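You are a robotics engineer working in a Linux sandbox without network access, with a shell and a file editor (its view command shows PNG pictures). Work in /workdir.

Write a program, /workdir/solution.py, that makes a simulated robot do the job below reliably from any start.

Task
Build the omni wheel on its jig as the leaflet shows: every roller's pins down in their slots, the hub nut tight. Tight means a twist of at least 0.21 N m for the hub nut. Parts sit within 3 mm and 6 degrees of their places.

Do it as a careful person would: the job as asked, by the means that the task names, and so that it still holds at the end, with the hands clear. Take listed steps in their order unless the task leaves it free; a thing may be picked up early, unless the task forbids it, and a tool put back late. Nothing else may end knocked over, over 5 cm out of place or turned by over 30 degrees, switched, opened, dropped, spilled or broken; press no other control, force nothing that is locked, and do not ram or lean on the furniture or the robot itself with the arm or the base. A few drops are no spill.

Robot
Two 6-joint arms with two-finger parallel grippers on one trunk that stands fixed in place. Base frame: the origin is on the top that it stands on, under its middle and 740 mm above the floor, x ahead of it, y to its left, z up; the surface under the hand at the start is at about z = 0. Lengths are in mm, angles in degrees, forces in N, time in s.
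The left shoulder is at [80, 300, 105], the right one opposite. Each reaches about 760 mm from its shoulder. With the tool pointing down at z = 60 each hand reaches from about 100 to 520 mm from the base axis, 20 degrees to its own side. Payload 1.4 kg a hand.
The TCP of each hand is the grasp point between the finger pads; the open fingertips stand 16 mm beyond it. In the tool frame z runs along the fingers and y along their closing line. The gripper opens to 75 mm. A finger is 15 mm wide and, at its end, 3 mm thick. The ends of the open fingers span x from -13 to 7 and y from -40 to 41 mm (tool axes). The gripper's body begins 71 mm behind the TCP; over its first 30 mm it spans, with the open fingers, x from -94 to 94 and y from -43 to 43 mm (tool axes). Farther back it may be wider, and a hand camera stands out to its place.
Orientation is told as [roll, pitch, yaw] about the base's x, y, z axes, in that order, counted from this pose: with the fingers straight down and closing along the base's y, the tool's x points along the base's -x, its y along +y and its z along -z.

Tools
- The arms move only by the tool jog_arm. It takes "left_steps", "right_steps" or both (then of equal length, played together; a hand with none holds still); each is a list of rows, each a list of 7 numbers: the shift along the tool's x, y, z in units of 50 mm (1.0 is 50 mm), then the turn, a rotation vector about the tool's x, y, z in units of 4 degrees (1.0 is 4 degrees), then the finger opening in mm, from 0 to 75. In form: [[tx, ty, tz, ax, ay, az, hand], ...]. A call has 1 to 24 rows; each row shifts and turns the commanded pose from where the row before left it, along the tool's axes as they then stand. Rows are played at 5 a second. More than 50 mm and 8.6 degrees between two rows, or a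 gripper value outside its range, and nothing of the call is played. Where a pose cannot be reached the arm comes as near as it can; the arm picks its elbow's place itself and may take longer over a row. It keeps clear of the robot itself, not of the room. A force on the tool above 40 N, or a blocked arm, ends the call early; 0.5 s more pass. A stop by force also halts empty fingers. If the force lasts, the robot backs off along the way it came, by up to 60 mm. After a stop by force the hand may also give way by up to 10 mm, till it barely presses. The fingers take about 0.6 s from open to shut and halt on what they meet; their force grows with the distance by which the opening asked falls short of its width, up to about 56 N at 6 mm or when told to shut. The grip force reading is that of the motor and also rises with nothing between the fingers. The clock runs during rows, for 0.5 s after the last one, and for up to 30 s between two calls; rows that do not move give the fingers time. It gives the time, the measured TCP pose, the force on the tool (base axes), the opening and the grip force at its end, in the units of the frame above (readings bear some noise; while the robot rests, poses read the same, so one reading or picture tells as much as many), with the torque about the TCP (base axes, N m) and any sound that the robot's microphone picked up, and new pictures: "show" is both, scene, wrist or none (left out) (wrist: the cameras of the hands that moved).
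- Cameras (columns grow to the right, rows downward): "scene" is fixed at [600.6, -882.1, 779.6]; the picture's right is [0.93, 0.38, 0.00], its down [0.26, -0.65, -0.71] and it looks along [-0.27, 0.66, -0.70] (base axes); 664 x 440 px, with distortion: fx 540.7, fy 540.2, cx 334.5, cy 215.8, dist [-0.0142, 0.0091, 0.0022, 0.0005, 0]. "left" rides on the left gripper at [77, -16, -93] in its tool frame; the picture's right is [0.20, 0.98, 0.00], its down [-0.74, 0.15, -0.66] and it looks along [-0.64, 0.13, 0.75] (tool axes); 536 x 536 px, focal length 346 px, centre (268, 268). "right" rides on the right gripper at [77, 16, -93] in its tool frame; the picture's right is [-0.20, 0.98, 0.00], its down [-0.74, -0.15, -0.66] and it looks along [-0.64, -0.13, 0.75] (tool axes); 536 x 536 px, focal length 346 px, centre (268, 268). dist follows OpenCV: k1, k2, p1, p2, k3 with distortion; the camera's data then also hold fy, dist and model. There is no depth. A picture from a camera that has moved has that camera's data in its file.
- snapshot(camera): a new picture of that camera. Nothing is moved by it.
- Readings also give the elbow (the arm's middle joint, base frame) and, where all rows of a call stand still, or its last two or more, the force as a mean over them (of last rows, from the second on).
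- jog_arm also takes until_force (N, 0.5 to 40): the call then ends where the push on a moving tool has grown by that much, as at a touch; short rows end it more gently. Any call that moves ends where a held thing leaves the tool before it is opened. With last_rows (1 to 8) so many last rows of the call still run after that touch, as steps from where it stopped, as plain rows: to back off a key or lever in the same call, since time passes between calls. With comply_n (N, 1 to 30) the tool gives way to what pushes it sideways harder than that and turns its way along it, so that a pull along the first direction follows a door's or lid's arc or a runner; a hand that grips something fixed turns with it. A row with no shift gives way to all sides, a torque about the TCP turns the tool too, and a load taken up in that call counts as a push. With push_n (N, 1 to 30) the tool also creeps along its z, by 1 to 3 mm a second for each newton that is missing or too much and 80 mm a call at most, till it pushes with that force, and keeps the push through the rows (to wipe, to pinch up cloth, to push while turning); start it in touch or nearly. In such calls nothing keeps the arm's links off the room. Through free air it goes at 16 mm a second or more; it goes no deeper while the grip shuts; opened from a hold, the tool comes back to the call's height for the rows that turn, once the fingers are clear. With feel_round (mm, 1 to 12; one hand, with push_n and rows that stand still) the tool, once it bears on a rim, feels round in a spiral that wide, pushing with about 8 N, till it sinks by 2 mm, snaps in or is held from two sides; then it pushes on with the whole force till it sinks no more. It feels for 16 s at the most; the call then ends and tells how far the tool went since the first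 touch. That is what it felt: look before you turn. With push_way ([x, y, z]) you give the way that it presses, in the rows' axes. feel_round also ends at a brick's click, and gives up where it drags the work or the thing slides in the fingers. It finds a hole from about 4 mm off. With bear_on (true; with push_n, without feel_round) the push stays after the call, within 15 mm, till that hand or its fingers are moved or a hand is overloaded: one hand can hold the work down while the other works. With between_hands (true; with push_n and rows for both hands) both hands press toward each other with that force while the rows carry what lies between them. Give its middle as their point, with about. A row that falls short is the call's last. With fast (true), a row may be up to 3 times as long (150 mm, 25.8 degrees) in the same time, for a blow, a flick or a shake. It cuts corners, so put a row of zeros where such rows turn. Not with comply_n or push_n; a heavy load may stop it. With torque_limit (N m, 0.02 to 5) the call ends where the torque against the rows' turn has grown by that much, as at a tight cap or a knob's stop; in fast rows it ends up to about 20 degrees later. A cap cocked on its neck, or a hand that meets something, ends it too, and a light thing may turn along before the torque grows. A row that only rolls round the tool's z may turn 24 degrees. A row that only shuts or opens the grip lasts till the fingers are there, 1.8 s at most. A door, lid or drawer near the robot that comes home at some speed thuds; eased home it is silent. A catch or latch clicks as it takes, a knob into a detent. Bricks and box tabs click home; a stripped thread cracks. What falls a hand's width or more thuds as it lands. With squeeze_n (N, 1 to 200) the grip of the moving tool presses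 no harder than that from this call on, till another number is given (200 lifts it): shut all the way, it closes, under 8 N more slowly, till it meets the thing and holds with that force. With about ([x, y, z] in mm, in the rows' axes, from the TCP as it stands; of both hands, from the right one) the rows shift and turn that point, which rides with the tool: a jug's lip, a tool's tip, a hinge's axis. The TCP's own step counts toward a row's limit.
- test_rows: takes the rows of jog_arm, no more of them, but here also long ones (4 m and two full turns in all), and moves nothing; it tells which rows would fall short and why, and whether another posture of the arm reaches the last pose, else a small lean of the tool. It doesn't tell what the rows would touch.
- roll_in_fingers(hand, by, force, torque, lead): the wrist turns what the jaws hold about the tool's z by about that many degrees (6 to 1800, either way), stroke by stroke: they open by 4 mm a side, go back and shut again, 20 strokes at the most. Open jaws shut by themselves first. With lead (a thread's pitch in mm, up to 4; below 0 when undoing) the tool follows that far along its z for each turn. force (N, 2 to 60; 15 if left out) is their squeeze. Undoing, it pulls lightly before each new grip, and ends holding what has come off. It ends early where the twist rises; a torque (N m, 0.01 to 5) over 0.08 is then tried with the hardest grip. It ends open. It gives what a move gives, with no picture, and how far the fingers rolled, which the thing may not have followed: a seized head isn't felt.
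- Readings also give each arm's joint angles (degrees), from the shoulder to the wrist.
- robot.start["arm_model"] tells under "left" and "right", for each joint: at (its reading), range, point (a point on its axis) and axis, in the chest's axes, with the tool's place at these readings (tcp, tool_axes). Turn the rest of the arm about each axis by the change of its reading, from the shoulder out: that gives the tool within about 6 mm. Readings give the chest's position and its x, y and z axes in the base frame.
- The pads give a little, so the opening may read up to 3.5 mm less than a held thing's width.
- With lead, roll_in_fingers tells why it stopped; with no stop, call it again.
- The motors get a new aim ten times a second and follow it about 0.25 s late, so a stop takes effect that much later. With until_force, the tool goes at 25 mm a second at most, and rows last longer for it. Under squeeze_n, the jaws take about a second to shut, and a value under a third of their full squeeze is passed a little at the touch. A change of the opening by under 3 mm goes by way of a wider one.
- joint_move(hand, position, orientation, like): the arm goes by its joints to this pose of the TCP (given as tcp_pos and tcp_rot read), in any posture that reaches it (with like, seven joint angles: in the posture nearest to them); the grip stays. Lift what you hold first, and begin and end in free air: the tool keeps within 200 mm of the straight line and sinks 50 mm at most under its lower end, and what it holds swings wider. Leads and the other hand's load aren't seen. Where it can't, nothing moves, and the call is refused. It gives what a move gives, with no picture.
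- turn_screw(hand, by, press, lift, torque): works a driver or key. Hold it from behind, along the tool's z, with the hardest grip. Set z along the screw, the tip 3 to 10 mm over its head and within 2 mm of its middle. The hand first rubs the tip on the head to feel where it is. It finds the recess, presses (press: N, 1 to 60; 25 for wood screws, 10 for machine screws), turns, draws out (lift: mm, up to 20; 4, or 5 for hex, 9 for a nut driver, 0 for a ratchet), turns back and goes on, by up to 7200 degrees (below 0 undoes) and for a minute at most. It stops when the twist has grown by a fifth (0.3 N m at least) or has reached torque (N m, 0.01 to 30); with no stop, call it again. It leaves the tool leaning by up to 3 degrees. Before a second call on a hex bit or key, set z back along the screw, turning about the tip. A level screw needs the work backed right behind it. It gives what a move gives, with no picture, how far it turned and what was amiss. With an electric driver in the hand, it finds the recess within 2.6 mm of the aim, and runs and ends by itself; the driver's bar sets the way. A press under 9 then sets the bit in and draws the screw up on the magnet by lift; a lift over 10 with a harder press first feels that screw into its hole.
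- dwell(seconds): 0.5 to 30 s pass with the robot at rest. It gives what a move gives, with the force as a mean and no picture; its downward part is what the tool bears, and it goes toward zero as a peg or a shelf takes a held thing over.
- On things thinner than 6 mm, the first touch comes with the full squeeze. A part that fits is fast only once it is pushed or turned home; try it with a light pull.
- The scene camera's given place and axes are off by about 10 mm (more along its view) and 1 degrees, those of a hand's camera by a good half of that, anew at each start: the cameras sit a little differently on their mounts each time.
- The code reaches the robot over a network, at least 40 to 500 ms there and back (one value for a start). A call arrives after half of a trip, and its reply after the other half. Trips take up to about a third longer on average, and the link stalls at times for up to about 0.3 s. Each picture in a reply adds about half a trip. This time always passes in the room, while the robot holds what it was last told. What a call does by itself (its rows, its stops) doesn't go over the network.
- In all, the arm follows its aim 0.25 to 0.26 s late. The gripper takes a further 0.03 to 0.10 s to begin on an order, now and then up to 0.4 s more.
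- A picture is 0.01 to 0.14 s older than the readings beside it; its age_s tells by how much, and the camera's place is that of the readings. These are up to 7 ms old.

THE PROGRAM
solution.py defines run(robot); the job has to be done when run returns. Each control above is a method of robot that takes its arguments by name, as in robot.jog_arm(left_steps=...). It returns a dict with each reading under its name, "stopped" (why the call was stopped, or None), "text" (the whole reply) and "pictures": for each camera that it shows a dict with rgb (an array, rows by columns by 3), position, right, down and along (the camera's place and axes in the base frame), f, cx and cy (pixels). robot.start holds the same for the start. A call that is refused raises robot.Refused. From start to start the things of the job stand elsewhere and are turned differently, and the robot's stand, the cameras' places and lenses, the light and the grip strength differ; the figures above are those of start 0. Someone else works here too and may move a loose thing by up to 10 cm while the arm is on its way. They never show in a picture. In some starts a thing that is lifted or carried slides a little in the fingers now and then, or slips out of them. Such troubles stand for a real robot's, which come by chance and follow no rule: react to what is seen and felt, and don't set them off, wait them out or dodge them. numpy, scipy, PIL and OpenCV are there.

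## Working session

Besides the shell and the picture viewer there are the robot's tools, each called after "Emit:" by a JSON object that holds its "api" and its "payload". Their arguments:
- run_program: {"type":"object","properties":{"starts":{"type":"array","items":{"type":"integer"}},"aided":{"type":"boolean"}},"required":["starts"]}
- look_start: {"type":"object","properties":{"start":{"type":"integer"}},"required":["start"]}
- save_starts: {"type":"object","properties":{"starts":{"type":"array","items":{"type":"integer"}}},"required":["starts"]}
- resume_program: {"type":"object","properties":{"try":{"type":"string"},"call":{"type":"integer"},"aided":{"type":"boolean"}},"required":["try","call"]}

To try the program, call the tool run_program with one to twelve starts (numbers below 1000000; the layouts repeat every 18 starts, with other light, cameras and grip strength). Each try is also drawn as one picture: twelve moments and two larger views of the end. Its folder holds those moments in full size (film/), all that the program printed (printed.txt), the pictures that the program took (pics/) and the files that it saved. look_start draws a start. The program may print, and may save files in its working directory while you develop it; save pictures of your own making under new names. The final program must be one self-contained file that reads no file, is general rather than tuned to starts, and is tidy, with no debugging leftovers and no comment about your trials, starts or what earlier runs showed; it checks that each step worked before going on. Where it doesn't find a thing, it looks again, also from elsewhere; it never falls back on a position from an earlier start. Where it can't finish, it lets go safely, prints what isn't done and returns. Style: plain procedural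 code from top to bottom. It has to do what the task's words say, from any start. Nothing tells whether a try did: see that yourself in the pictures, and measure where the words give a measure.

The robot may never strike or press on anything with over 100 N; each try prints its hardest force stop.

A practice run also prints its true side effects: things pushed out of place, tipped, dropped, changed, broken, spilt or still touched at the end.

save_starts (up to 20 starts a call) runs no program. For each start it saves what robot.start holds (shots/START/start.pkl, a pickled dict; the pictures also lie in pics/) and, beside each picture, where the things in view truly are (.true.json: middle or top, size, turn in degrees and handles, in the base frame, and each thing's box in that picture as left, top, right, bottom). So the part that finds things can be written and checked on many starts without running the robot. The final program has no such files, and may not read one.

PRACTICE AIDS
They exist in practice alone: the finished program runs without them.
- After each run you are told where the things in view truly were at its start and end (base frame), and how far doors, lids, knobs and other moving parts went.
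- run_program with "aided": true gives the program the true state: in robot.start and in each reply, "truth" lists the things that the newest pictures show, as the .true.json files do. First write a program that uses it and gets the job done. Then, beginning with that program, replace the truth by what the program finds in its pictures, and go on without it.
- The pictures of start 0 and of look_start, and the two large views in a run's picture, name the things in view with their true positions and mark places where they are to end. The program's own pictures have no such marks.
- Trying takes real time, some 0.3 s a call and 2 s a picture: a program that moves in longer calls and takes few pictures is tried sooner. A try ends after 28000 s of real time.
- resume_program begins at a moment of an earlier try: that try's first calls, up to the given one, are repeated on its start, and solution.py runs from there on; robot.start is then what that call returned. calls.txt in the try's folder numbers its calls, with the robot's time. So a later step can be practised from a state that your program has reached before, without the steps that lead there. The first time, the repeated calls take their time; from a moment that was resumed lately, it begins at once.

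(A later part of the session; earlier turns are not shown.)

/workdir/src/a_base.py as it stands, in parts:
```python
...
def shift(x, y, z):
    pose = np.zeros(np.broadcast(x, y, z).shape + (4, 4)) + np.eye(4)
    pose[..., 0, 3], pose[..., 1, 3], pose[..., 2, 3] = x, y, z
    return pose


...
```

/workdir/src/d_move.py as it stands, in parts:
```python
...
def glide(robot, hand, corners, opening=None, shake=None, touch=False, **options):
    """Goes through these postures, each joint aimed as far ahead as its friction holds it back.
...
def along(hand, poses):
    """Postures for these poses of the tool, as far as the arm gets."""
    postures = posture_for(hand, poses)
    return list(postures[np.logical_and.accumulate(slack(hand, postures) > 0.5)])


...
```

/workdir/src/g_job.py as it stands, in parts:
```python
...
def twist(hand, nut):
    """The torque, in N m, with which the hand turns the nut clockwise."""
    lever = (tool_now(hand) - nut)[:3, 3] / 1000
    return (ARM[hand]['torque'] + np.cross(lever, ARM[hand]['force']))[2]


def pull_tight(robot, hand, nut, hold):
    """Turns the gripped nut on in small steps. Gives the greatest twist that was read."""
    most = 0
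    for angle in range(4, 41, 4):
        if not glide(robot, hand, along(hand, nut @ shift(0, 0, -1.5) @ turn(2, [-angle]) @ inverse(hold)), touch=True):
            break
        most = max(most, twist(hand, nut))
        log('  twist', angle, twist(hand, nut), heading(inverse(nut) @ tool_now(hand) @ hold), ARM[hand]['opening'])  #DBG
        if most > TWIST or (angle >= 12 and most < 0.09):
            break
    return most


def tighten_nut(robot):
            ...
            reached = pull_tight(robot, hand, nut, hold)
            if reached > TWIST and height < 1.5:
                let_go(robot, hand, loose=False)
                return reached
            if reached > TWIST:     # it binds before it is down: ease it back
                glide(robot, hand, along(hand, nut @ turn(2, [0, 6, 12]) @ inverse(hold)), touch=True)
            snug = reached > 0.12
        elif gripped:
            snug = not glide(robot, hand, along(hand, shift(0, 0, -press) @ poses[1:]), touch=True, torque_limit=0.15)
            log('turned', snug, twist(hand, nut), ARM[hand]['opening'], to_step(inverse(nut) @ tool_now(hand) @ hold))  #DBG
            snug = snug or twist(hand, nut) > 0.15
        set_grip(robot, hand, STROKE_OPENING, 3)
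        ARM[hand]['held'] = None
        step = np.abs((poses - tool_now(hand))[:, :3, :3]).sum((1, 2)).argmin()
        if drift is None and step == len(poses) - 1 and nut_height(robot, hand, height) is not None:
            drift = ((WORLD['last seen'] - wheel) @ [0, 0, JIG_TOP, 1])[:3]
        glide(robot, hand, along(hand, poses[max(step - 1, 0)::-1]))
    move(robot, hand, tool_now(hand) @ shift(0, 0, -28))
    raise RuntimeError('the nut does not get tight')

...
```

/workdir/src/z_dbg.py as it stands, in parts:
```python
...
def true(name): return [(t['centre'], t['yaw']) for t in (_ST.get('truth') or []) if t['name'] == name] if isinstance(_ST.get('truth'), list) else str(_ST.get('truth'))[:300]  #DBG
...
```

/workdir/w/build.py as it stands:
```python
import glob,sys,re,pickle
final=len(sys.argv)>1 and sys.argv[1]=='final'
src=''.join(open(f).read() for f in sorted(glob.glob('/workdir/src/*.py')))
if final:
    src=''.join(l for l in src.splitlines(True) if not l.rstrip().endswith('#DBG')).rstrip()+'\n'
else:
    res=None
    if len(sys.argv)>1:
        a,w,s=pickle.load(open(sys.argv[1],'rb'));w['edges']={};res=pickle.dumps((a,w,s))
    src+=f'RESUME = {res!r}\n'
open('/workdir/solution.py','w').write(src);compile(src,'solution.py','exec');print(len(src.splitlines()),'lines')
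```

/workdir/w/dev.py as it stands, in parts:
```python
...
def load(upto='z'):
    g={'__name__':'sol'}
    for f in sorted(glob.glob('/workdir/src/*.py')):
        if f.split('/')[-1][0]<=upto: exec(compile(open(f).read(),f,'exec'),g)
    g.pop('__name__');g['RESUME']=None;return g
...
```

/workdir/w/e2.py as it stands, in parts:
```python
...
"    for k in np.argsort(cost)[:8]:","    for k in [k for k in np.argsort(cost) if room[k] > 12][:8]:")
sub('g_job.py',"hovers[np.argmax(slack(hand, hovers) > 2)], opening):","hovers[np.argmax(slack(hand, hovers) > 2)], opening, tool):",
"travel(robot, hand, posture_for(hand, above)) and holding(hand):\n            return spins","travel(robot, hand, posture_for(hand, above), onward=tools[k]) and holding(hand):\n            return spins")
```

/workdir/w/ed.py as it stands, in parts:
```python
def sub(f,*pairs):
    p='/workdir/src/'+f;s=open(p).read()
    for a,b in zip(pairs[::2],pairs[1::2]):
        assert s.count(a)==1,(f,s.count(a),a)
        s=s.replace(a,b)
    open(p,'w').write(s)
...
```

```bash
cd /workdir && python3 - <<'E'
import json,glob
f=glob.glob('/workdir/shots/11/**/*scene*.true.json',recursive=True)
for t in json.load(open(f[0]))['things']:
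    print({k:v for k,v in t.items() if k!='box'})
E
for s in 38 39 40 41 43 44 46 47 48 51 52 54; do echo == $s; grep "calib" runs/019_start$s/log.txt | head -1 | cut -c1-200;  grep -A300 "CHECKPOINT tighten" runs/019_start$s/log.txt | grep " nut None\| nut \[" | grep -v "IN PLACE" | sed -n '1p;$p' | cut -c1-200; grep "IN PLACE \(middle\|cover\)" runs/019_start$s/log.txt | cut -c1-200 | uniq -f3; done
```

```text
{'name': 'middle spoke plate', 'centre': [317.0, 79.0, 16.0], 'size': [118.0, 117.0, 32.0], 'yaw': -59.0, 'tilt': 0, 'foot_top_z': [0.0, 32.0]}
{'name': 'cover plate', 'centre': [549.0, -252.0, 10.0], 'size': [115.0, 117.0, 20.0], 'yaw': -8.0, 'tilt': 0, 'foot_top_z': [0.0, 20.0]}
{'name': 'roller', 'centre': [88.0, 39.0, 16.0], 'size': [22.0, 22.0, 44.0], 'yaw': -44.0, 'tilt': 90, 'foot_top_z': [5.0, 27.0]}
{'name': 'roller', 'centre': [121.0, 7.0, 16.0], 'size': [22.0, 22.0, 44.0], 'yaw': -44.0, 'tilt': 90, 'foot_top_z': [5.0, 27.0]}
{'name': 'roller', 'centre': [154.0, -25.0, 16.0], 'size': [22.0, 22.0, 44.0], 'yaw': -44.0, 'tilt': 90, 'foot_top_z': [5.0, 27.0]}
{'name': 'roller', 'centre': [187.0, -57.0, 16.0], 'size': [22.0, 22.0, 44.0], 'yaw': -44.0, 'tilt': 90, 'foot_top_z': [5.0, 27.0]}
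{'name': 'roller', 'centre': [220.0, -89.0, 16.0], 'size': [22.0, 22.0, 44.0], 'yaw': -44.0, 'tilt': 90, 'foot_top_z': [5.0, 27.0]}
{'name': 'roller', 'centre': [364.0, -275.0, 16.0], 'size': [22.0, 22.0, 44.0], 'yaw': -44.0, 'tilt': 90, 'foot_top_z': [5.0, 27.0]}
{'name': 'roller', 'centre': [397.0, -306.0, 16.0], 'size': [22.0, 22.0, 44.0], 'yaw': -44.0, 'tilt': 90, 'foot_top_z': [5.0, 27.0]}
{'name': 'roller', 'centre': [430.0, -338.0, 16.0], 'size': [22.0, 22.0, 44.0], 'yaw': -44.0, 'tilt': 90, 'foot_top_z': [5.0, 27.0]}
{'name': 'roller', 'centre': [464.0, -370.0, 16.0], 'size': [22.0, 22.0, 44.0], 'yaw': -44.0, 'tilt': 90, 'foot_top_z': [5.0, 27.0]}
{'name': 'roller', 'centre': [497.0, -401.0, 16.0], 'size': [22.0, 22.0, 44.0], 'yaw': -44.0, 'tilt': 90, 'foot_top_z': [5.0, 27.0]}
{'name': 'hub nut', 'centre': [500.0, -62.0, 8.0], 'size': [30.0, 30.0, 15.0], 'yaw': -52.0, 'tilt': 0, 'foot_top_z': [0.0, 15.0]}
{'name': 'roller holder', 'centre': [430.0, -338.0, 9.0], 'size': [224.0, 52.0, 18.0], 'yaw': -44.0, 'tilt': 0, 'foot_top_z': [0.0, 18.0]}
{'name': 'wheel hub', 'centre': [381.0, -112.0, 72.0], 'size': [115.0, 117.0, 88.0], 'yaw': -45.0, 'tilt': 0, 'foot_top_z': [28.0, 116.0]}
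{'name': 'roller holder', 'centre': [154.0, -25.0, 9.0], 'size': [224.0, 52.0, 18.0], 'yaw': -44.0, 'tilt': 0, 'foot_top_z': [0.0, 18.0]}
== 38
  33.7 c17 p7 calib left 5 [0.0 0.2 0.1 4.8 0.0 1.0] [20.1 -0.8 -3.7] [383.1 180.3   0.0   0.0   0.0   8.6]
 758.6 c411 p167 nut None [383.4 179.0   1.4  -0.4  -0.2   4.6]
1015.4 c504 p180 nut None [383.4 179.4   0.6  -0.2  -0.2   4.7]
 412.3 c225 p93 IN PLACE middle [-0.4 -0.1  0.8 -0.4 -0.4  0.0]
 666.6 c366 p150 IN PLACE cover [ 0.2  0.1  0.4  0.0  0.1 -0.1]
== 39
  36.4 c17 p7 calib left 5 [ 0.0  0.1 -0.0  5.8  0.7 -1.1] [24.2  2.6 -5.9] [382.0 113.1   0.0   0.0   0.0   8.7]
 763.3 c400 p164 nut None [381.5 110.2   0.9  -0.3  -0.0  10.5]
1047.0 c501 p178 nut None [381.3 111.4   0.6  -0.2  -0.1   6.8]
 399.9 c208 p85 IN PLACE middle [ 0.3 -0.4  0.5 -0.4 -0.4  0.2]
 694.5 c367 p152 IN PLACE cover [ 0.3  0.3 -0.0  0.3  0.1  0.2]
== 40
  34.3 c17 p7 calib left 5 [ 0.0 -0.0  0.1  2.6 -0.1  2.0] [11.0 -2.0 -1.6] [383.8 111.4   0.0   0.0   0.0   9.0]
 848.0 c461 p199 nut None [383.6 110.2   1.1  -0.3  -0.2   7.7]
1113.0 c550 p212 nut None [383.7 110.1   0.4  -0.3  -0.2   7.5]
 370.7 c200 p87 IN PLACE middle [ 0.0  0.0  0.7 -0.4 -0.3  0.2]
 770.9 c425 p186 IN PLACE cover [ 0.1 -0.2 -0.1  0.3  0.2 -0.1]
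== 41
  32.1 c17 p7 calib right 5 [-0.0  0.1 -0.1  1.0 -0.6  0.7] [ 3.8 -2.1 -0.7] [400.6 -38.8   0.0   0.0   0.0  36.4]
 964.1 c527 p214 nut None [401.8 -40.3   0.5  -0.1  -0.1  41.5]
1247.5 c631 p232 nut None [402.0 -40.8   0.8   0.0  -0.2  33.4]
 538.5 c284 p112 IN PLACE middle [ 0.4  0.9  0.3 -0.1 -0.3  0.3]
 897.6 c492 p200 IN PLACE cover [-0.4  0.2  0.8  0.2  0.1  0.1]
== 43
  31.8 c17 p7 calib left 5 [-0.0  0.0 -0.1 -1.3  0.7 -5.9] [-6.3  6.8 -1.1] [383.0 113.4   0.0   0.0   0.0   8.5]
 681.7 c391 p159 nut None [382.2 111.9   1.1  -0.2  -0.0   6.7]
 950.3 c495 p176 nut None [382.2 113.0   0.5   0.0   0.0   5.6]
 345.8 c196 p80 IN PLACE middle [-0.3 -0.2  0.7 -0.2 -0.3 -0.2]
 610.3 c358 p148 IN PLACE cover [ 0.3 -0.2  0.5  0.1  0.1 -0.0]
== 44
  32.0 c17 p7 calib right 5 [-0.0  0.2  0.2  4.6  1.0  2.5] [19.8  1.0 -2.1] [ 383.2 -181.6    0.0    0.0    0.0   27.2]
 809.1 c493 p215 nut None [ 385.3 -184.4    1.0   -0.5   -0.4   24.5]
1053.2 c586 p228 nut None [ 384.1 -182.6    1.0   -0.6   -0.2   26.9]
 397.8 c238 p104 IN PLACE middle [-0.1  0.3  0.7  0.1 -0.4  0.2]
 762.4 c464 p203 IN PLACE cover [ 0.7  0.7  0.2 -0.2 -0.4  0.4]
== 46
  30.7 c17 p7 calib left 5 [ 0.0  0.2  0.2  3.0 -0.1  0.5] [13.3 -1.0 -1.6] [383.0 111.3   0.0   0.0   0.0   9.1]
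 689.4 c408 p170 nut None [382.7 110.8   0.5  -0.3  -0.0  11.0]
 965.5 c519 p185 nut None [382.5 110.8   0.2  -0.1   0.1   6.0]
 343.2 c202 p86 IN PLACE middle [-0.1 -0.0 -0.1 -0.2 -0.3  0.2]
 617.4 c373 p157 IN PLACE cover [ 1.4 -0.2  0.7  0.1  0.1  0.3]
== 47
  32.3 c17 p7 calib right 5 [-0.0  0.4  0.1  4.6  1.1  5.7] [19.1 -1.0 -2.3] [ 384.8 -110.8    0.0    0.0    0.0   26.7]
 644.7 c370 p154 nut None [ 385.5 -112.0    0.9   -0.1   -0.0   24.8]
 903.1 c470 p168 nut None [ 385.7 -112.7    0.7   -0.1   -0.0   23.7]
 326.7 c182 p76 IN PLACE middle [ 1.0  0.5 -0.3  0.4 -0.6  0.0]
 583.7 c334 p139 IN PLACE cover [ 0.2 -0.3 -0.4  0.1  0.2 -0.0]
== 48
  29.9 c17 p7 calib right 5 [ 0.0  0.2 -0.1 -4.5  1.1 -1.4] [-19.4   3.8   3.5] [ 417.5 -147.9    0.0    0.0    0.0   27.0]
 669.5 c417 p171 nut None [ 417.8 -149.7    0.3   -0.2   -0.0   27.4]
 936.4 c524 p189 nut None [ 417.8 -148.9    0.6   -0.1    0.0   23.6]
 304.8 c187 p77 IN PLACE middle [ 0.6  0.8  0.7  0.3 -0.1  0.1]
 581.8 c365 p148 IN PLACE cover [0.4 0.7 0.6 0.2 0.1 0.2]
== 51
  29.2 c17 p7 calib left 5 [-0.0  0.4 -0.0 -0.7 -1.9 -2.2] [-3.0 -3.7  2.5] [402.9  37.6   0.0   0.0   0.0  72.5]
 680.6 c444 p187 nut None [402.5  36.9   0.9  -0.3   0.2  75.6]
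 959.0 c557 p207 nut None [402.4  36.9   0.8  -0.4   0.1  71.9]
 306.9 c200 p85 IN PLACE middle [-0.5  0.4  0.6 -0.4  0.2 -0.1]
 586.0 c383 p160 IN PLACE cover [-0.2 -0.5  0.6 -0.1 -0.2  0.0]
== 52
  31.1 c17 p7 calib right 5 [-0.0  0.2  0.1  0.1 -1.2 -3.6] [ 0.5 -0.5  1.8] [ 416.7 -146.8    0.0    0.0    0.0   27.7]
 789.1 c482 p211 nut None [ 416.4 -147.9    0.5   -0.2   -0.1   23.6]
1060.8 c572 p228 nut None [ 416.7 -147.6    0.6   -0.2    0.0   24.6]
 391.3 c242 p107 IN PLACE middle [-0.0  0.9  0.7  0.3 -0.2  0.0]
 697.3 c431 p190 IN PLACE cover [ 0.1 -0.4  0.0  0.2 -0.1  0.0]
== 54
  30.7 c17 p7 calib right 5 [-0.0  0.2  0.0 -1.4 -1.8 -0.8] [-6.0 -4.6  1.8] [ 416.8 -148.0    0.0    0.0    0.0   27.7]
 734.7 c453 p188 nut None [ 417.3 -149.6    0.9   -0.0   -0.0   22.5]
1001.7 c564 p208 nut None [ 417.3 -150.1    0.7    0.0   -0.0   22.4]
 384.5 c236 p100 IN PLACE middle [-0.8 -0.3  0.7  0.1  0.2  0.1]
 675.9 c416 p173 IN PLACE cover [ 0.2  0.2  0.3  0.1  0.2 -0.2]
```

```bash
cd /workdir && cp -r src w/src_bak_0700 && cd w && python3 - <<'E'
from ed import *
sub('g_job.py',
'''def pull_tight(robot, hand, nut, hold):''',
'''def run_down(robot, hand, nut, poses, nearly_down):
    """Turns the gripped nut through these poses of the tool. Tells whether it resisted.

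    Nearly down, the twist is read at rest every few degrees, lest the fingers slide off.
    """
    if nearly_down:
        pieces = [poses[k:k + 2] for k in range(0, len(poses), 2)]
        return any(not glide(robot, hand, along(hand, piece), touch=True) or twist(hand, nut) > 0.15 for piece in pieces)
    return not glide(robot, hand, along(hand, poses), touch=True, torque_limit=0.15) or twist(hand, nut) > 0.15


def pull_tight(robot, hand, nut, hold):''',
'''            snug = not glide(robot, hand, along(hand, shift(0, 0, -press) @ poses[1:]), touch=True, torque_limit=0.15)
''','''            snug = run_down(robot, hand, nut, shift(0, 0, -press) @ poses[1:], height < 1.7)
''',
'''            snug = snug or twist(hand, nut) > 0.15
''','')
E
python3 build.py && cat ed.py
```

```text
2107 lines
def sub(f,*pairs):
    p='/workdir/src/'+f;s=open(p).read()
    for a,b in zip(pairs[::2],pairs[1::2]):
        assert s.count(a)==1,(f,s.count(a),a)
        s=s.replace(a,b)
    open(p,'w').write(s)
def func(f,name,text):
    import re
    p='/workdir/src/'+f;s=open(p).read();a=s.index('def '+name+'(');m=re.search(r'\n\n\n(?=\S)',s[a:]);b=a+m.end() if m else len(s)
    open(p,'w').write(s[:a]+(text.strip('\n')+('\n\n\n' if m else '\n') if text else '')+s[b:])
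```

Emit:
{"api": "run_program", "payload": {"starts": [55,60,63,67,68,71,56,57,59,61,69,70]}}

```text
start 55: the program ran to its end; ended at 907 s after 519 calls; force stops 0; side effects: none; picture: runs/020_start55/film.png
truly, at the start (base frame, mm): middle spoke plate middle [366.0, 158.0, 16.0], turned 132.0 degrees; cover plate middle [449.0, -333.0, 10.0], turned -2.0 degrees; roller middle [160.0, 67.0, 16.0], turned -93.0 degrees; roller middle [158.0, 21.0, 16.0], turned -93.0 degrees; roller middle [156.0, -25.0, 16.0], turned -93.0 degrees; roller middle [154.0, -71.0, 16.0], turned -93.0 degrees; roller middle [152.0, -117.0, 16.0], turned -93.0 degrees; roller middle [290.0, -370.0, 16.0], turned -86.0 degrees; roller middle [293.0, -416.0, 16.0], turned -86.0 degrees; roller middle [296.0, -462.0, 16.0], turned -86.0 degrees; roller middle [298.0, -507.0, 16.0], turned -86.0 degrees; hub nut middle [414.0, -501.0, 8.0], turned -162.0 degrees; wheel hub middle [340.0, -199.0, 72.0], turned -90.0 degrees; roller holder middle [293.0, -416.0, 9.0], turned -86.0 degrees; leaflet middle [621.0, -227.0, 133.0], turned -90.0 degrees; roller holder middle [156.0, -25.0, 9.0], turned -93.0 degrees
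truly, at the end (base frame, mm): middle spoke plate middle [340.0, -200.0, 70.0], turned -21.0 degrees; cover plate middle [342.0, -200.0, 88.0], turned -21.0 degrees; roller middle [387.0, -188.0, 75.0], turned 15.0 degrees; roller middle [367.0, -241.0, 75.0], turned -56.0 degrees; roller middle [295.0, -183.0, 75.0], turned -20.0 degrees; roller middle [343.0, -151.0, 75.0], turned -93.0 degrees; roller middle [310.0, -238.0, 75.0], turned -129.0 degrees; roller middle [386.0, -218.0, 51.0], turned -21.0 degrees; roller middle [293.0, -213.0, 51.0], turned 16.0 degrees; roller middle [338.0, -249.0, 51.0], turned -93.0 degrees; roller middle [371.0, -162.0, 51.0], turned -129.0 degrees; hub nut middle [340.0, -200.0, 105.0], turned 129.0 degrees; roller holder middle [293.0, -417.0, 9.0], turned -87.0 degrees
The wheel is built; the nut took a twist of 0.52 N m.

start 60: the program ran to its end; ended at 934 s after 521 calls; force stops 0; side effects: none; picture: runs/020_start60/film.png
truly, at the start (base frame, mm): middle spoke plate middle [291.0, 9.0, 16.0], turned -48.0 degrees; cover plate middle [553.0, -262.0, 10.0], turned 21.0 degrees; roller middle [101.0, -12.0, 16.0], turned -38.0 degrees; roller middle [137.0, -40.0, 16.0], turned -38.0 degrees; roller middle [173.0, -68.0, 16.0], turned -38.0 degrees; roller middle [210.0, -96.0, 16.0], turned -38.0 degrees; roller middle [246.0, -124.0, 16.0], turned -38.0 degrees; roller middle [301.0, -306.0, 16.0], turned -36.0 degrees; roller middle [339.0, -332.0, 16.0], turned -36.0 degrees; roller middle [376.0, -359.0, 16.0], turned -36.0 degrees; roller middle [413.0, -386.0, 16.0], turned -36.0 degrees; roller middle [451.0, -413.0, 16.0], turned -36.0 degrees; hub nut middle [458.0, -501.0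, 8.0], turned 125.0 degrees; wheel hub middle [381.0, -183.0, 72.0], turned -45.0 degrees; roller holder middle [376.0, -359.0, 9.0], turned -36.0 degrees; roller holder middle [173.0, -68.0, 9.0], turned -38.0 degrees
truly, at the end (base frame, mm): middle spoke plate middle [382.0, -184.0, 70.0], turned -119.0 degrees; cover plate middle [383.0, -183.0, 88.0], turned 25.0 degrees; roller middle [427.0, -164.0, 51.0], turned -156.0 degrees; roller middle [349.0, -148.0, 75.0], turned -47.0 degrees; roller middle [337.0, -204.0, 75.0], turned -156.0 degrees; roller middle [406.0, -141.0, 75.0], turned -120.0 degrees; roller middle [387.0, -232.0, 75.0], turned -83.0 degrees; roller middle [358.0, -226.0, 51.0], turned -119.0 degrees; roller middle [377.0, -135.0, 51.0], turned -84.0 degrees; roller middle [430.0, -194.0, 75.0], turned 168.0 degrees; roller middle [415.0, -220.0, 51.0], turned -47.0 degrees; hub nut middle [382.0, -184.0, 105.0], turned 160.0 degrees; roller holder middle [376.0, -359.0, 9.0], turned -36.0 degrees; leaflet middle [579.0, 47.0, 133.0], turned -45.0 degrees; roller holder middle [176.0, -70.0, 9.0], turned -38.0 degrees; wheel hub middle [381.0, -183.0, 72.0], turned -47.0 degrees
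The wheel is built; the nut took a twist of 0.48 N m.

start 63: the program ran to its end; ended at 1081 s after 524 calls; force stops 0; side effects: none; picture: runs/020_start63/film.png
truly, at the start (base frame, mm): middle spoke plate middle [224.0, -14.0, 16.0], turned 70.0 degrees; cover plate middle [485.0, -267.0, 10.0], turned -45.0 degrees; roller middle [29.0, -96.0, 16.0], turned -36.0 degrees; roller middle [66.0, -123.0, 16.0], turned -36.0 degrees; roller middle [104.0, -151.0, 16.0], turned -36.0 degrees; roller middle [141.0, -178.0, 16.0], turned -36.0 degrees; roller middle [178.0, -205.0, 16.0], turned -36.0 degrees; roller middle [317.0, -327.0, 16.0], turned -35.0 degrees; roller middle [355.0, -353.0, 16.0], turned -35.0 degrees; roller middle [393.0, -379.0, 16.0], turned -35.0 degrees; roller middle [431.0, -405.0, 16.0], turned -35.0 degrees; roller middle [468.0, -431.0, 16.0], turned -35.0 degrees; hub nut middle [568.0, -393.0, 8.0], turned 131.0 degrees; roller holder middle [393.0, -379.0, 9.0], turned -35.0 degrees; wheel hub middle [345.0, -147.0, 72.0], turned -45.0 degrees; roller holder middle [104.0, -151.0, 9.0], turned -36.0 degrees
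truly, at the end (base frame, mm): middle spoke plate middle [347.0, -149.0, 70.0], turned 25.0 degrees; cover plate middle [348.0, -150.0, 88.0], turned -47.0 degrees; roller middle [341.0, -100.0, 51.0], turned -84.0 degrees; roller middle [353.0, -197.0, 75.0], turned -83.0 degrees; roller middle [303.0, -169.0, 75.0], turned 25.0 degrees; roller middle [371.0, -106.0, 75.0], turned 61.0 degrees; roller middle [395.0, -158.0, 75.0], turned 169.0 degrees; roller middle [314.0, -113.0, 75.0], turned -46.0 degrees; roller middle [299.0, -139.0, 51.0], turned -11.0 degrees; roller middle [323.0, -191.0, 51.0], turned -119.0 degrees; roller middle [380.0, -184.0, 51.0], turned -47.0 degrees; roller middle [391.0, -128.0, 51.0], turned -156.0 degrees; hub nut middle [347.0, -148.0, 105.0], turned 129.0 degrees; wheel hub middle [346.0, -147.0, 72.0], turned -47.0 degrees; roller holder middle [106.0, -152.0, 9.0], turned -36.0 degrees; leaflet middle [578.0, 6.0, 133.0], turned -47.0 degrees
The wheel is built; the nut took a twist of 0.47 N m.

start 67: the program ran to its end; ended at 1021 s after 547 calls; force stops 0; side effects: none; picture: runs/020_start67/film.png
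truly, at the start (base frame, mm): middle spoke plate middle [370.0, 41.0, 16.0], turned -19.0 degrees; cover plate middle [616.0, -197.0, 10.0], turned -47.0 degrees; roller middle [166.0, 28.0, 16.0], turned -50.0 degrees; roller middle [195.0, -7.0, 16.0], turned -50.0 degrees; roller middle [225.0, -42.0, 16.0], turned -50.0 degrees; roller middle [254.0, -77.0, 16.0], turned -50.0 degrees; roller middle [284.0, -113.0, 16.0], turned -50.0 degrees; roller middle [507.0, -280.0, 16.0], turned -46.0 degrees; roller middle [538.0, -313.0, 16.0], turned -46.0 degrees; roller middle [570.0, -346.0, 16.0], turned -46.0 degrees; roller middle [602.0, -380.0, 16.0], turned -46.0 degrees; roller middle [634.0, -413.0, 16.0], turned -46.0 degrees; hub nut middle [461.0, -373.0, 8.0], turned 43.0 degrees; leaflet middle [602.0, 100.0, 133.0], turned -42.0 degrees; roller holder middle [225.0, -42.0, 9.0], turned -50.0 degrees; roller holder middle [570.0, -346.0, 9.0], turned -46.0 degrees
truly, at the end (base frame, mm): middle spoke plate middle [417.0, -148.0, 70.0], turned 24.0 degrees; cover plate middle [418.0, -149.0, 88.0], turned -48.0 degrees; roller middle [393.0, -191.0, 51.0], turned -120.0 degrees; roller middle [412.0, -100.0, 51.0], turned -84.0 degrees; roller middle [384.0, -112.0, 75.0], turned -48.0 degrees; roller middle [462.0, -128.0, 51.0], turned -155.0 degrees; roller middle [369.0, -139.0, 51.0], turned -12.0 degrees; roller middle [450.0, -185.0, 51.0], turned -47.0 degrees; roller middle [465.0, -158.0, 75.0], turned 168.0 degrees; roller middle [372.0, -168.0, 75.0], turned -156.0 degrees; roller middle [441.0, -106.0, 75.0], turned -120.0 degrees; roller middle [422.0, -197.0, 75.0], turned -84.0 degrees; hub nut middle [417.0, -149.0, 105.0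], turned 28.0 degrees; roller holder middle [225.0, -42.0, 9.0], turned -50.0 degrees; leaflet middle [602.0, 100.0, 133.0], turned -42.0 degrees; wheel hub middle [416.0, -147.0, 72.0], turned -48.0 degrees
The wheel is built; the nut took a twist of 0.50 N m.

start 68: the program ran to its end; ended at 942 s after 519 calls; force stops 0; side effects: none; picture: runs/020_start68/film.png
truly, at the start (base frame, mm): middle spoke plate middle [257.0, -5.0, 16.0], turned -32.0 degrees; cover plate middle [566.0, -294.0, 10.0], turned -54.0 degrees; roller middle [82.0, -70.0, 16.0], turned -38.0 degrees; roller middle [118.0, -99.0, 16.0], turned -38.0 degrees; roller middle [154.0, -127.0, 16.0], turned -38.0 degrees; roller middle [190.0, -155.0, 16.0], turned -38.0 degrees; roller middle [226.0, -184.0, 16.0], turned -38.0 degrees; roller middle [386.0, -321.0, 16.0], turned -40.0 degrees; roller middle [421.0, -351.0, 16.0], turned -40.0 degrees; roller middle [457.0, -380.0, 16.0], turned -40.0 degrees; roller middle [492.0, -410.0, 16.0], turned -40.0 degrees; roller middle [527.0, -439.0, 16.0], turned -40.0 degrees; hub nut middle [212.0, -404.0, 8.0], turned 154.0 degrees; roller holder middle [456.0, -380.0, 9.0], turned -40.0 degrees; wheel hub middle [345.0, -218.0, 72.0], turned -45.0 degrees; roller holder middle [154.0, -127.0, 9.0], turned -38.0 degrees
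truly, at the end (base frame, mm): middle spoke plate middle [346.0, -219.0, 70.0], turned -120.0 degrees; cover plate middle [347.0, -220.0, 88.0], turned -49.0 degrees; roller middle [391.0, -200.0, 51.0], turned -156.0 degrees; roller middle [341.0, -171.0, 51.0], turned -84.0 degrees; roller middle [371.0, -178.0, 75.0], turned -120.0 degrees; roller middle [314.0, -183.0, 75.0], turned -48.0 degrees; roller middle [301.0, -238.0, 75.0], turned -156.0 degrees; roller middle [379.0, -256.0, 51.0], turned -48.0 degrees; roller middle [394.0, -230.0, 75.0], turned -12.0 degrees; roller middle [322.0, -261.0, 51.0], turned -120.0 degrees; roller middle [350.0, -268.0, 75.0], turned -84.0 degrees; hub nut middle [346.0, -219.0, 105.0], turned -164.0 degrees; roller holder middle [154.0, -128.0, 9.0], turned -38.0 degrees; wheel hub middle [345.0, -218.0, 72.0], turned -48.0 degrees
The wheel is built; the nut took a twist of 0.53 N m.

start 71: the program ran to its end; ended at 1029 s after 505 calls; force stops 0; side effects: none; picture: runs/020_start71/film.png
truly, at the start (base frame, mm): middle spoke plate middle [528.0, 313.0, 16.0], turned 59.0 degrees; cover plate middle [259.0, -18.0, 10.0], turned 148.0 degrees; roller middle [493.0, 457.0, 16.0], turned -165.0 degrees; roller middle [448.0, 445.0, 16.0], turned -165.0 degrees; roller middle [404.0, 433.0, 16.0], turned -165.0 degrees; roller middle [359.0, 421.0, 16.0], turned -165.0 degrees; roller middle [315.0, 409.0, 16.0], turned -165.0 degrees; roller middle [230.0, 205.0, 16.0], turned -153.0 degrees; roller middle [189.0, 184.0, 16.0], turned -153.0 degrees; roller middle [148.0, 163.0, 16.0], turned -153.0 degrees; roller middle [107.0, 142.0, 16.0], turned -153.0 degrees; roller middle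 [66.0, 121.0, 16.0], turned -153.0 degrees; hub nut middle [179.0, -171.0, 8.0], turned -97.0 degrees; wheel hub middle [383.0, 185.0, 72.0], turned -135.0 degrees; roller holder middle [404.0, 433.0, 9.0], turned -165.0 degrees; roller holder middle [148.0, 163.0, 9.0], turned -153.0 degrees
truly, at the end (base frame, mm): middle spoke plate middle [382.0, 184.0, 70.0], turned 7.0 degrees; cover plate middle [382.0, 185.0, 88.0], turned 79.0 degrees; roller middle [430.0, 189.0, 51.0], turned 6.0 degrees; roller middle [417.0, 217.0, 75.0], turned 43.0 degrees; roller middle [361.0, 228.0, 75.0], turned 115.0 degrees; roller middle [339.0, 208.0, 51.0], turned 150.0 degrees; roller middle [402.0, 139.0, 51.0], turned 114.0 degrees; roller middle [372.0, 136.0, 75.0], turned -101.0 degrees; roller middle [392.0, 232.0, 51.0], turned -102.0 degrees; roller middle [333.0, 178.0, 75.0], turned -173.0 degrees; roller middle [424.0, 160.0, 75.0], turned 151.0 degrees; roller middle [346.0, 151.0, 51.0], turned -138.0 degrees; hub nut middle [382.0, 184.0, 105.0], turned -91.0 degrees; roller holder middle [404.0, 433.0, 9.0], turned -165.0 degrees; leaflet middle [557.0, -73.0, 133.0], turned -138.0 degrees; roller holder middle [149.0, 164.0, 9.0], turned -153.0 degrees
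The wheel is built; the nut took a twist of 0.47 N m.

start 56: the program ran to its end; ended at 1479 s after 806 calls; force stops 0; side effects: none; picture: runs/020_start56/film.png
truly, at the start (base frame, mm): middle spoke plate middle [606.0, 301.0, 16.0], turned -8.0 degrees; cover plate middle [315.0, 1.0, 10.0], turned -1.0 degrees; roller middle [555.0, 461.0, 16.0], turned -156.0 degrees; roller middle [513.0, 442.0, 16.0], turned -156.0 degrees; roller middle [471.0, 423.0, 16.0], turned -156.0 degrees; roller middle [429.0, 404.0, 16.0], turned -156.0 degrees; roller middle [387.0, 385.0, 16.0], turned -156.0 degrees; roller middle [266.0, 144.0, 16.0], turned -165.0 degrees; roller middle [221.0, 133.0, 16.0], turned -165.0 degrees; roller middle [177.0, 121.0, 16.0], turned -165.0 degrees; roller middle [132.0, 109.0, 16.0], turned -165.0 degrees; roller middle [88.0, 97.0, 16.0], turned -165.0 degrees; hub nut middle [345.0, -170.0, 8.0], turned 57.0 degrees; wheel hub middle [383.0, 185.0, 72.0], turned -135.0 degrees; roller holder middle [471.0, 423.0, 9.0], turned -156.0 degrees; roller holder middle [177.0, 121.0, 9.0], turned -165.0 degrees
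truly, at the end (base frame, mm): middle spoke plate middle [381.0, 184.0, 70.0], turned 5.0 degrees; cover plate middle [315.0, 1.0, 10.0], turned -1.0 degrees; roller middle [333.0, 180.0, 75.0], turned 5.0 degrees; roller middle [393.0, 231.0, 51.0], turned 78.0 degrees; roller middle [363.0, 229.0, 75.0], turned -67.0 degrees; roller middle [419.0, 215.0, 75.0], turned -139.0 degrees; roller middle [339.0, 209.0, 51.0], turned 150.0 degrees; roller middle [370.0, 136.0, 75.0], turned -103.0 degrees; roller middle [227.0, 131.0, 20.0], turned -160.0 degrees; roller middle [345.0, 152.0, 51.0], turned -139.0 degrees; roller middle [401.0, 139.0, 51.0], turned -66.0 degrees; roller middle [430.0, 188.0, 51.0], turned -175.0 degrees; hub nut middle [345.0, -170.0, 8.0], turned 57.0 degrees; leaflet middle [582.0, -36.0, 133.0], turned -133.0 degrees; roller holder middle [177.0, 120.0, 9.0], turned -165.0 degrees
Not finished: the rollers do not go down into their slots. Still to mount: 1 rollers and the cover plate; the nut is not tight.

start 57: the program ran to its end; ended at 1020 s after 552 calls; force stops 0; side effects: none; picture: runs/020_start57/film.png
truly, at the start (base frame, mm): middle spoke plate middle [674.0, 277.0, 16.0], turned -129.0 degrees; cover plate middle [299.0, -38.0, 10.0], turned 24.0 degrees; roller middle [421.0, 325.0, 16.0], turned -145.0 degrees; roller middle [384.0, 298.0, 16.0], turned -145.0 degrees; roller middle [346.0, 272.0, 16.0], turned -145.0 degrees; roller middle [309.0, 245.0, 16.0], turned -145.0 degrees; roller middle [271.0, 219.0, 16.0], turned -145.0 degrees; roller middle [227.0, 163.0, 16.0], turned -133.0 degrees; roller middle [196.0, 129.0, 16.0], turned -133.0 degrees; roller middle [165.0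, 96.0, 16.0], turned -133.0 degrees; roller middle [133.0, 62.0, 16.0], turned -133.0 degrees; roller middle [102.0, 28.0, 16.0], turned -133.0 degrees; hub nut middle [77.0, -89.0, 8.0], turned -26.0 degrees; roller holder middle [346.0, 272.0, 9.0], turned -145.0 degrees; wheel hub middle [383.0, 114.0, 72.0], turned -135.0 degrees; roller holder middle [165.0, 96.0, 9.0], turned -133.0 degrees
truly, at the end (base frame, mm): middle spoke plate middle [382.0, 113.0, 70.0], turned -138.0 degrees; cover plate middle [382.0, 115.0, 88.0], turned 78.0 degrees; roller middle [424.0, 89.0, 75.0], turned -30.0 degrees; roller middle [346.0, 80.0, 51.0], turned -137.0 degrees; roller middle [362.0, 158.0, 75.0], turned -66.0 degrees; roller middle [418.0, 146.0, 75.0], turned -138.0 degrees; roller middle [402.0, 69.0, 51.0], turned -65.0 degrees; roller middle [339.0, 137.0, 51.0], turned 151.0 degrees; roller middle [430.0, 118.0, 51.0], turned -173.0 degrees; roller middle [372.0, 65.0, 75.0], turned -102.0 degrees; roller middle [333.0, 108.0, 75.0], turned -174.0 degrees; hub nut middle [382.0, 113.0, 105.0], turned -97.0 degrees; roller holder middle [348.0, 273.0, 9.0], turned -145.0 degrees; roller holder middle [165.0, 96.0, 9.0], turned -133.0 degrees; wheel hub middle [383.0, 114.0, 72.0], turned -137.0 degrees; leaflet middle [636.0, -58.0, 133.0], turned -140.0 degrees
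The wheel is built; the nut took a twist of 0.47 N m.

start 59: the program ran to its end; ended at 1203 s after 625 calls; force stops 0; side effects: none; picture: runs/020_start59/film.png
truly, at the start (base frame, mm): middle spoke plate middle [729.0, 2.0, 16.0], turned 104.0 degrees; cover plate middle [202.0, -130.0, 10.0], turned 166.0 degrees; roller middle [606.0, 126.0, 16.0], turned 174.0 degrees; roller middle [560.0, 131.0, 16.0], turned 174.0 degrees; roller middle [514.0, 136.0, 16.0], turned 174.0 degrees; roller middle [469.0, 141.0, 16.0], turned 174.0 degrees; roller middle [423.0, 147.0, 16.0], turned 174.0 degrees; roller middle [297.0, 15.0, 16.0], turned -173.0 degrees; roller middle [252.0, 9.0, 16.0], turned -173.0 degrees; roller middle [206.0, 3.0, 16.0], turned -173.0 degrees; roller middle [160.0, -2.0, 16.0], turned -173.0 degrees; roller middle [115.0, -8.0, 16.0], turned -173.0 degrees; hub nut middle [65.0, 81.0, 8.0], turned 48.0 degrees; leaflet middle [355.0, -348.0, 133.0], turned -173.0 degrees; wheel hub middle [401.0, -40.0, 72.0], turned 180.0 degrees; roller holder middle [514.0, 136.0, 9.0], turned 174.0 degrees
truly, at the end (base frame, mm): middle spoke plate middle [400.0, -40.0, 70.0], turned 106.0 degrees; cover plate middle [399.0, -40.0, 88.0], turned 178.0 degrees; roller middle [414.0, -87.0, 75.0], turned -74.0 degrees; roller middle [362.0, -10.0, 75.0], turned 142.0 degrees; roller middle [417.0, 6.0, 75.0], turned -110.0 degrees; roller middle [387.0, 7.0, 51.0], turned -75.0 degrees; roller middle [351.0, -38.0, 51.0], turned 177.0 degrees; roller middle [360.0, -67.0, 75.0], turned -146.0 degrees; roller middle [449.0, -42.0, 75.0], turned -2.0 degrees; roller middle [383.0, -86.0, 51.0], turned 70.0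 degrees; roller middle [438.0, -70.0, 51.0], turned 142.0 degrees; hub nut middle [400.0, -40.0, 105.0], turned -99.0 degrees; leaflet middle [355.0, -348.0, 133.0], turned -173.0 degrees; wheel hub middle [401.0, -40.0, 72.0], turned 177.0 degrees; roller holder middle [211.0, 4.0, 9.0], turned -173.0 degrees; roller holder middle [512.0, 137.0, 9.0], turned 174.0 degrees
The wheel is built; the nut took a twist of 0.48 N m.

start 61: the program ran to its end; ended at 1078 s after 519 calls; force stops 0; side effects: none; picture: runs/020_start61/film.png
truly, at the start (base frame, mm): middle spoke plate middle [549.0, 195.0, 16.0], turned -116.0 degrees; cover plate middle [280.0, -105.0, 10.0], turned -159.0 degrees; roller middle [421.0, 345.0, 16.0], turned -138.0 degrees; roller middle [387.0, 314.0, 16.0], turned -138.0 degrees; roller middle [353.0, 283.0, 16.0], turned -138.0 degrees; roller middle [319.0, 252.0, 16.0], turned -138.0 degrees; roller middle [285.0, 221.0, 16.0], turned -138.0 degrees; roller middle [242.0, 52.0, 16.0], turned -146.0 degrees; roller middle [204.0, 26.0, 16.0], turned -146.0 degrees; roller middle [166.0, 0.0, 16.0], turned -146.0 degrees; roller middle [128.0, -26.0, 16.0], turned -146.0 degrees; roller middle [90.0, -52.0, 16.0], turned -146.0 degrees; hub nut middle [6.0, -103.0, 8.0], turned 21.0 degrees; roller holder middle [353.0, 283.0, 9.0], turned -138.0 degrees; wheel hub middle [383.0, 114.0, 72.0], turned -135.0 degrees; leaflet middle [526.0, -152.0, 133.0], turned -134.0 degrees
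truly, at the end (base frame, mm): middle spoke plate middle [381.0, 113.0, 70.0], turned -137.0 degrees; cover plate middle [380.0, 112.0, 88.0], turned -137.0 degrees; roller middle [339.0, 137.0, 51.0], turned -29.0 degrees; roller middle [333.0, 107.0, 75.0], turned -173.0 degrees; roller middle [392.0, 161.0, 51.0], turned -101.0 degrees; roller middle [371.0, 65.0, 75.0], turned -101.0 degrees; roller middle [417.0, 146.0, 75.0], turned -137.0 degrees; roller middle [430.0, 119.0, 51.0], turned -173.0 degrees; roller middle [345.0, 80.0, 51.0], turned 43.0 degrees; roller middle [402.0, 69.0, 51.0], turned -64.0 degrees; roller middle [424.0, 89.0, 75.0], turned -29.0 degrees; roller middle [361.0, 157.0, 75.0], turned -65.0 degrees; hub nut middle [382.0, 113.0, 105.0], turned -11.0 degrees; scorched cell middle [-354.0, -566.0, 39.0], turned -110.0 degrees; roller holder middle [354.0, 284.0, 9.0], turned -138.0 degrees; cell holder middle [-417.0, -629.0, 12.0], turned -135.0 degrees
The wheel is built; the nut took a twist of 0.59 N m.

start 69: the program ran to its end; ended at 963 s after 550 calls; force stops 0; side effects: none; picture: runs/020_start69/film.png
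truly, at the start (base frame, mm): middle spoke plate middle [232.0, 141.0, 16.0], turned 35.0 degrees; cover plate middle [481.0, 142.0, 10.0], turned 95.0 degrees; roller middle [199.0, -67.0, 16.0], turned -22.0 degrees; roller middle [241.0, -84.0, 16.0], turned -22.0 degrees; roller middle [284.0, -101.0, 16.0], turned -22.0 degrees; roller middle [327.0, -119.0, 16.0], turned -22.0 degrees; roller middle [369.0, -136.0, 16.0], turned -22.0 degrees; roller middle [467.0, -136.0, 16.0], turned 11.0 degrees; roller middle [512.0, -127.0, 16.0], turned 11.0 degrees; roller middle [557.0, -119.0, 16.0], turned 11.0 degrees; roller middle [603.0, -110.0, 16.0], turned 11.0 degrees; roller middle [648.0, -101.0, 16.0], turned 11.0 degrees; hub nut middle [742.0, 240.0, 8.0], turned -52.0 degrees; leaflet middle [400.0, 355.0, 133.0], turned -3.0 degrees; wheel hub middle [399.0, 40.0, 72.0], turned 0.0 degrees; roller holder middle [284.0, -101.0, 9.0], turned -22.0 degrees
truly, at the end (base frame, mm): middle spoke plate middle [400.0, 40.0, 70.0], turned 69.0 degrees; cover plate middle [401.0, 42.0, 88.0], turned 69.0 degrees; roller middle [449.0, 38.0, 51.0], turned -3.0 degrees; roller middle [388.0, 87.0, 75.0], turned 105.0 degrees; roller middle [418.0, 85.0, 51.0], turned 69.0 degrees; roller middle [412.0, -7.0, 51.0], turned -75.0 degrees; roller middle [362.0, 71.0, 51.0], turned -39.0 degrees; roller middle [358.0, 14.0, 51.0], turned -147.0 degrees; roller middle [438.0, 10.0, 75.0], turned -39.0 degrees; roller middle [382.0, -5.0, 75.0], turned -111.0 degrees; roller middle [352.0, 43.0, 75.0], turned 177.0 degrees; roller middle [442.0, 67.0, 75.0], turned 33.0 degrees; hub nut middle [400.0, 40.0, 105.0], turned -119.0 degrees; leaflet middle [400.0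, 355.0, 133.0], turned -3.0 degrees; wheel hub middle [399.0, 40.0, 72.0], turned -3.0 degrees; roller holder middle [283.0, -101.0, 9.0], turned -22.0 degrees
The wheel is built; the nut took a twist of 0.49 N m.

start 70: the program ran to its end; ended at 1011 s after 551 calls; force stops 0; side effects: none; picture: runs/020_start70/film.png
truly, at the start (base frame, mm): middle spoke plate middle [341.0, -1.0, 16.0], turned -60.0 degrees; cover plate middle [565.0, -299.0, 10.0], turned -46.0 degrees; roller middle [116.0, -162.0, 16.0], turned -12.0 degrees; roller middle [161.0, -171.0, 16.0], turned -12.0 degrees; roller middle [206.0, -180.0, 16.0], turned -12.0 degrees; roller middle [251.0, -190.0, 16.0], turned -12.0 degrees; roller middle [296.0, -199.0, 16.0], turned -12.0 degrees; roller middle [353.0, -298.0, 16.0], turned -61.0 degrees; roller middle [375.0, -338.0, 16.0], turned -61.0 degrees; roller middle [397.0, -378.0, 16.0], turned -61.0 degrees; roller middle [420.0, -418.0, 16.0], turned -61.0 degrees; roller middle [442.0, -458.0, 16.0], turned -61.0 degrees; hub nut middle [777.0, -272.0, 8.0], turned -158.0 degrees; roller holder middle [397.0, -378.0, 9.0], turned -61.0 degrees; wheel hub middle [416.0, -147.0, 72.0], turned -45.0 degrees; roller holder middle [206.0, -180.0, 9.0], turned -12.0 degrees
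truly, at the end (base frame, mm): middle spoke plate middle [417.0, -149.0, 70.0], turned -48.0 degrees; cover plate middle [418.0, -150.0, 88.0], turned -48.0 degrees; roller middle [442.0, -106.0, 75.0], turned 60.0 degrees; roller middle [465.0, -159.0, 75.0], turned 168.0 degrees; roller middle [369.0, -138.0, 51.0], turned -12.0 degrees; roller middle [385.0, -113.0, 75.0], turned -48.0 degrees; roller middle [412.0, -100.0, 51.0], turned -84.0 degrees; roller middle [373.0, -169.0, 75.0], turned 24.0 degrees; roller middle [393.0, -191.0, 51.0], turned -120.0 degrees; roller middle [450.0, -185.0, 51.0], turned -48.0 degrees; roller middle [462.0, -129.0, 51.0], turned -156.0 degrees; roller middle [422.0, -197.0, 75.0], turned -84.0 degrees; hub nut middle [417.0, -148.0, 105.0], turned 176.0 degrees; roller holder middle [397.0, -378.0, 9.0], turned -61.0 degrees; roller holder middle [208.0, -180.0, 9.0], turned -12.0 degrees; leaflet middle [662.0, 54.0, 133.0], turned -44.0 degrees
The wheel is built; the nut took a twist of 0.51 N m.
```

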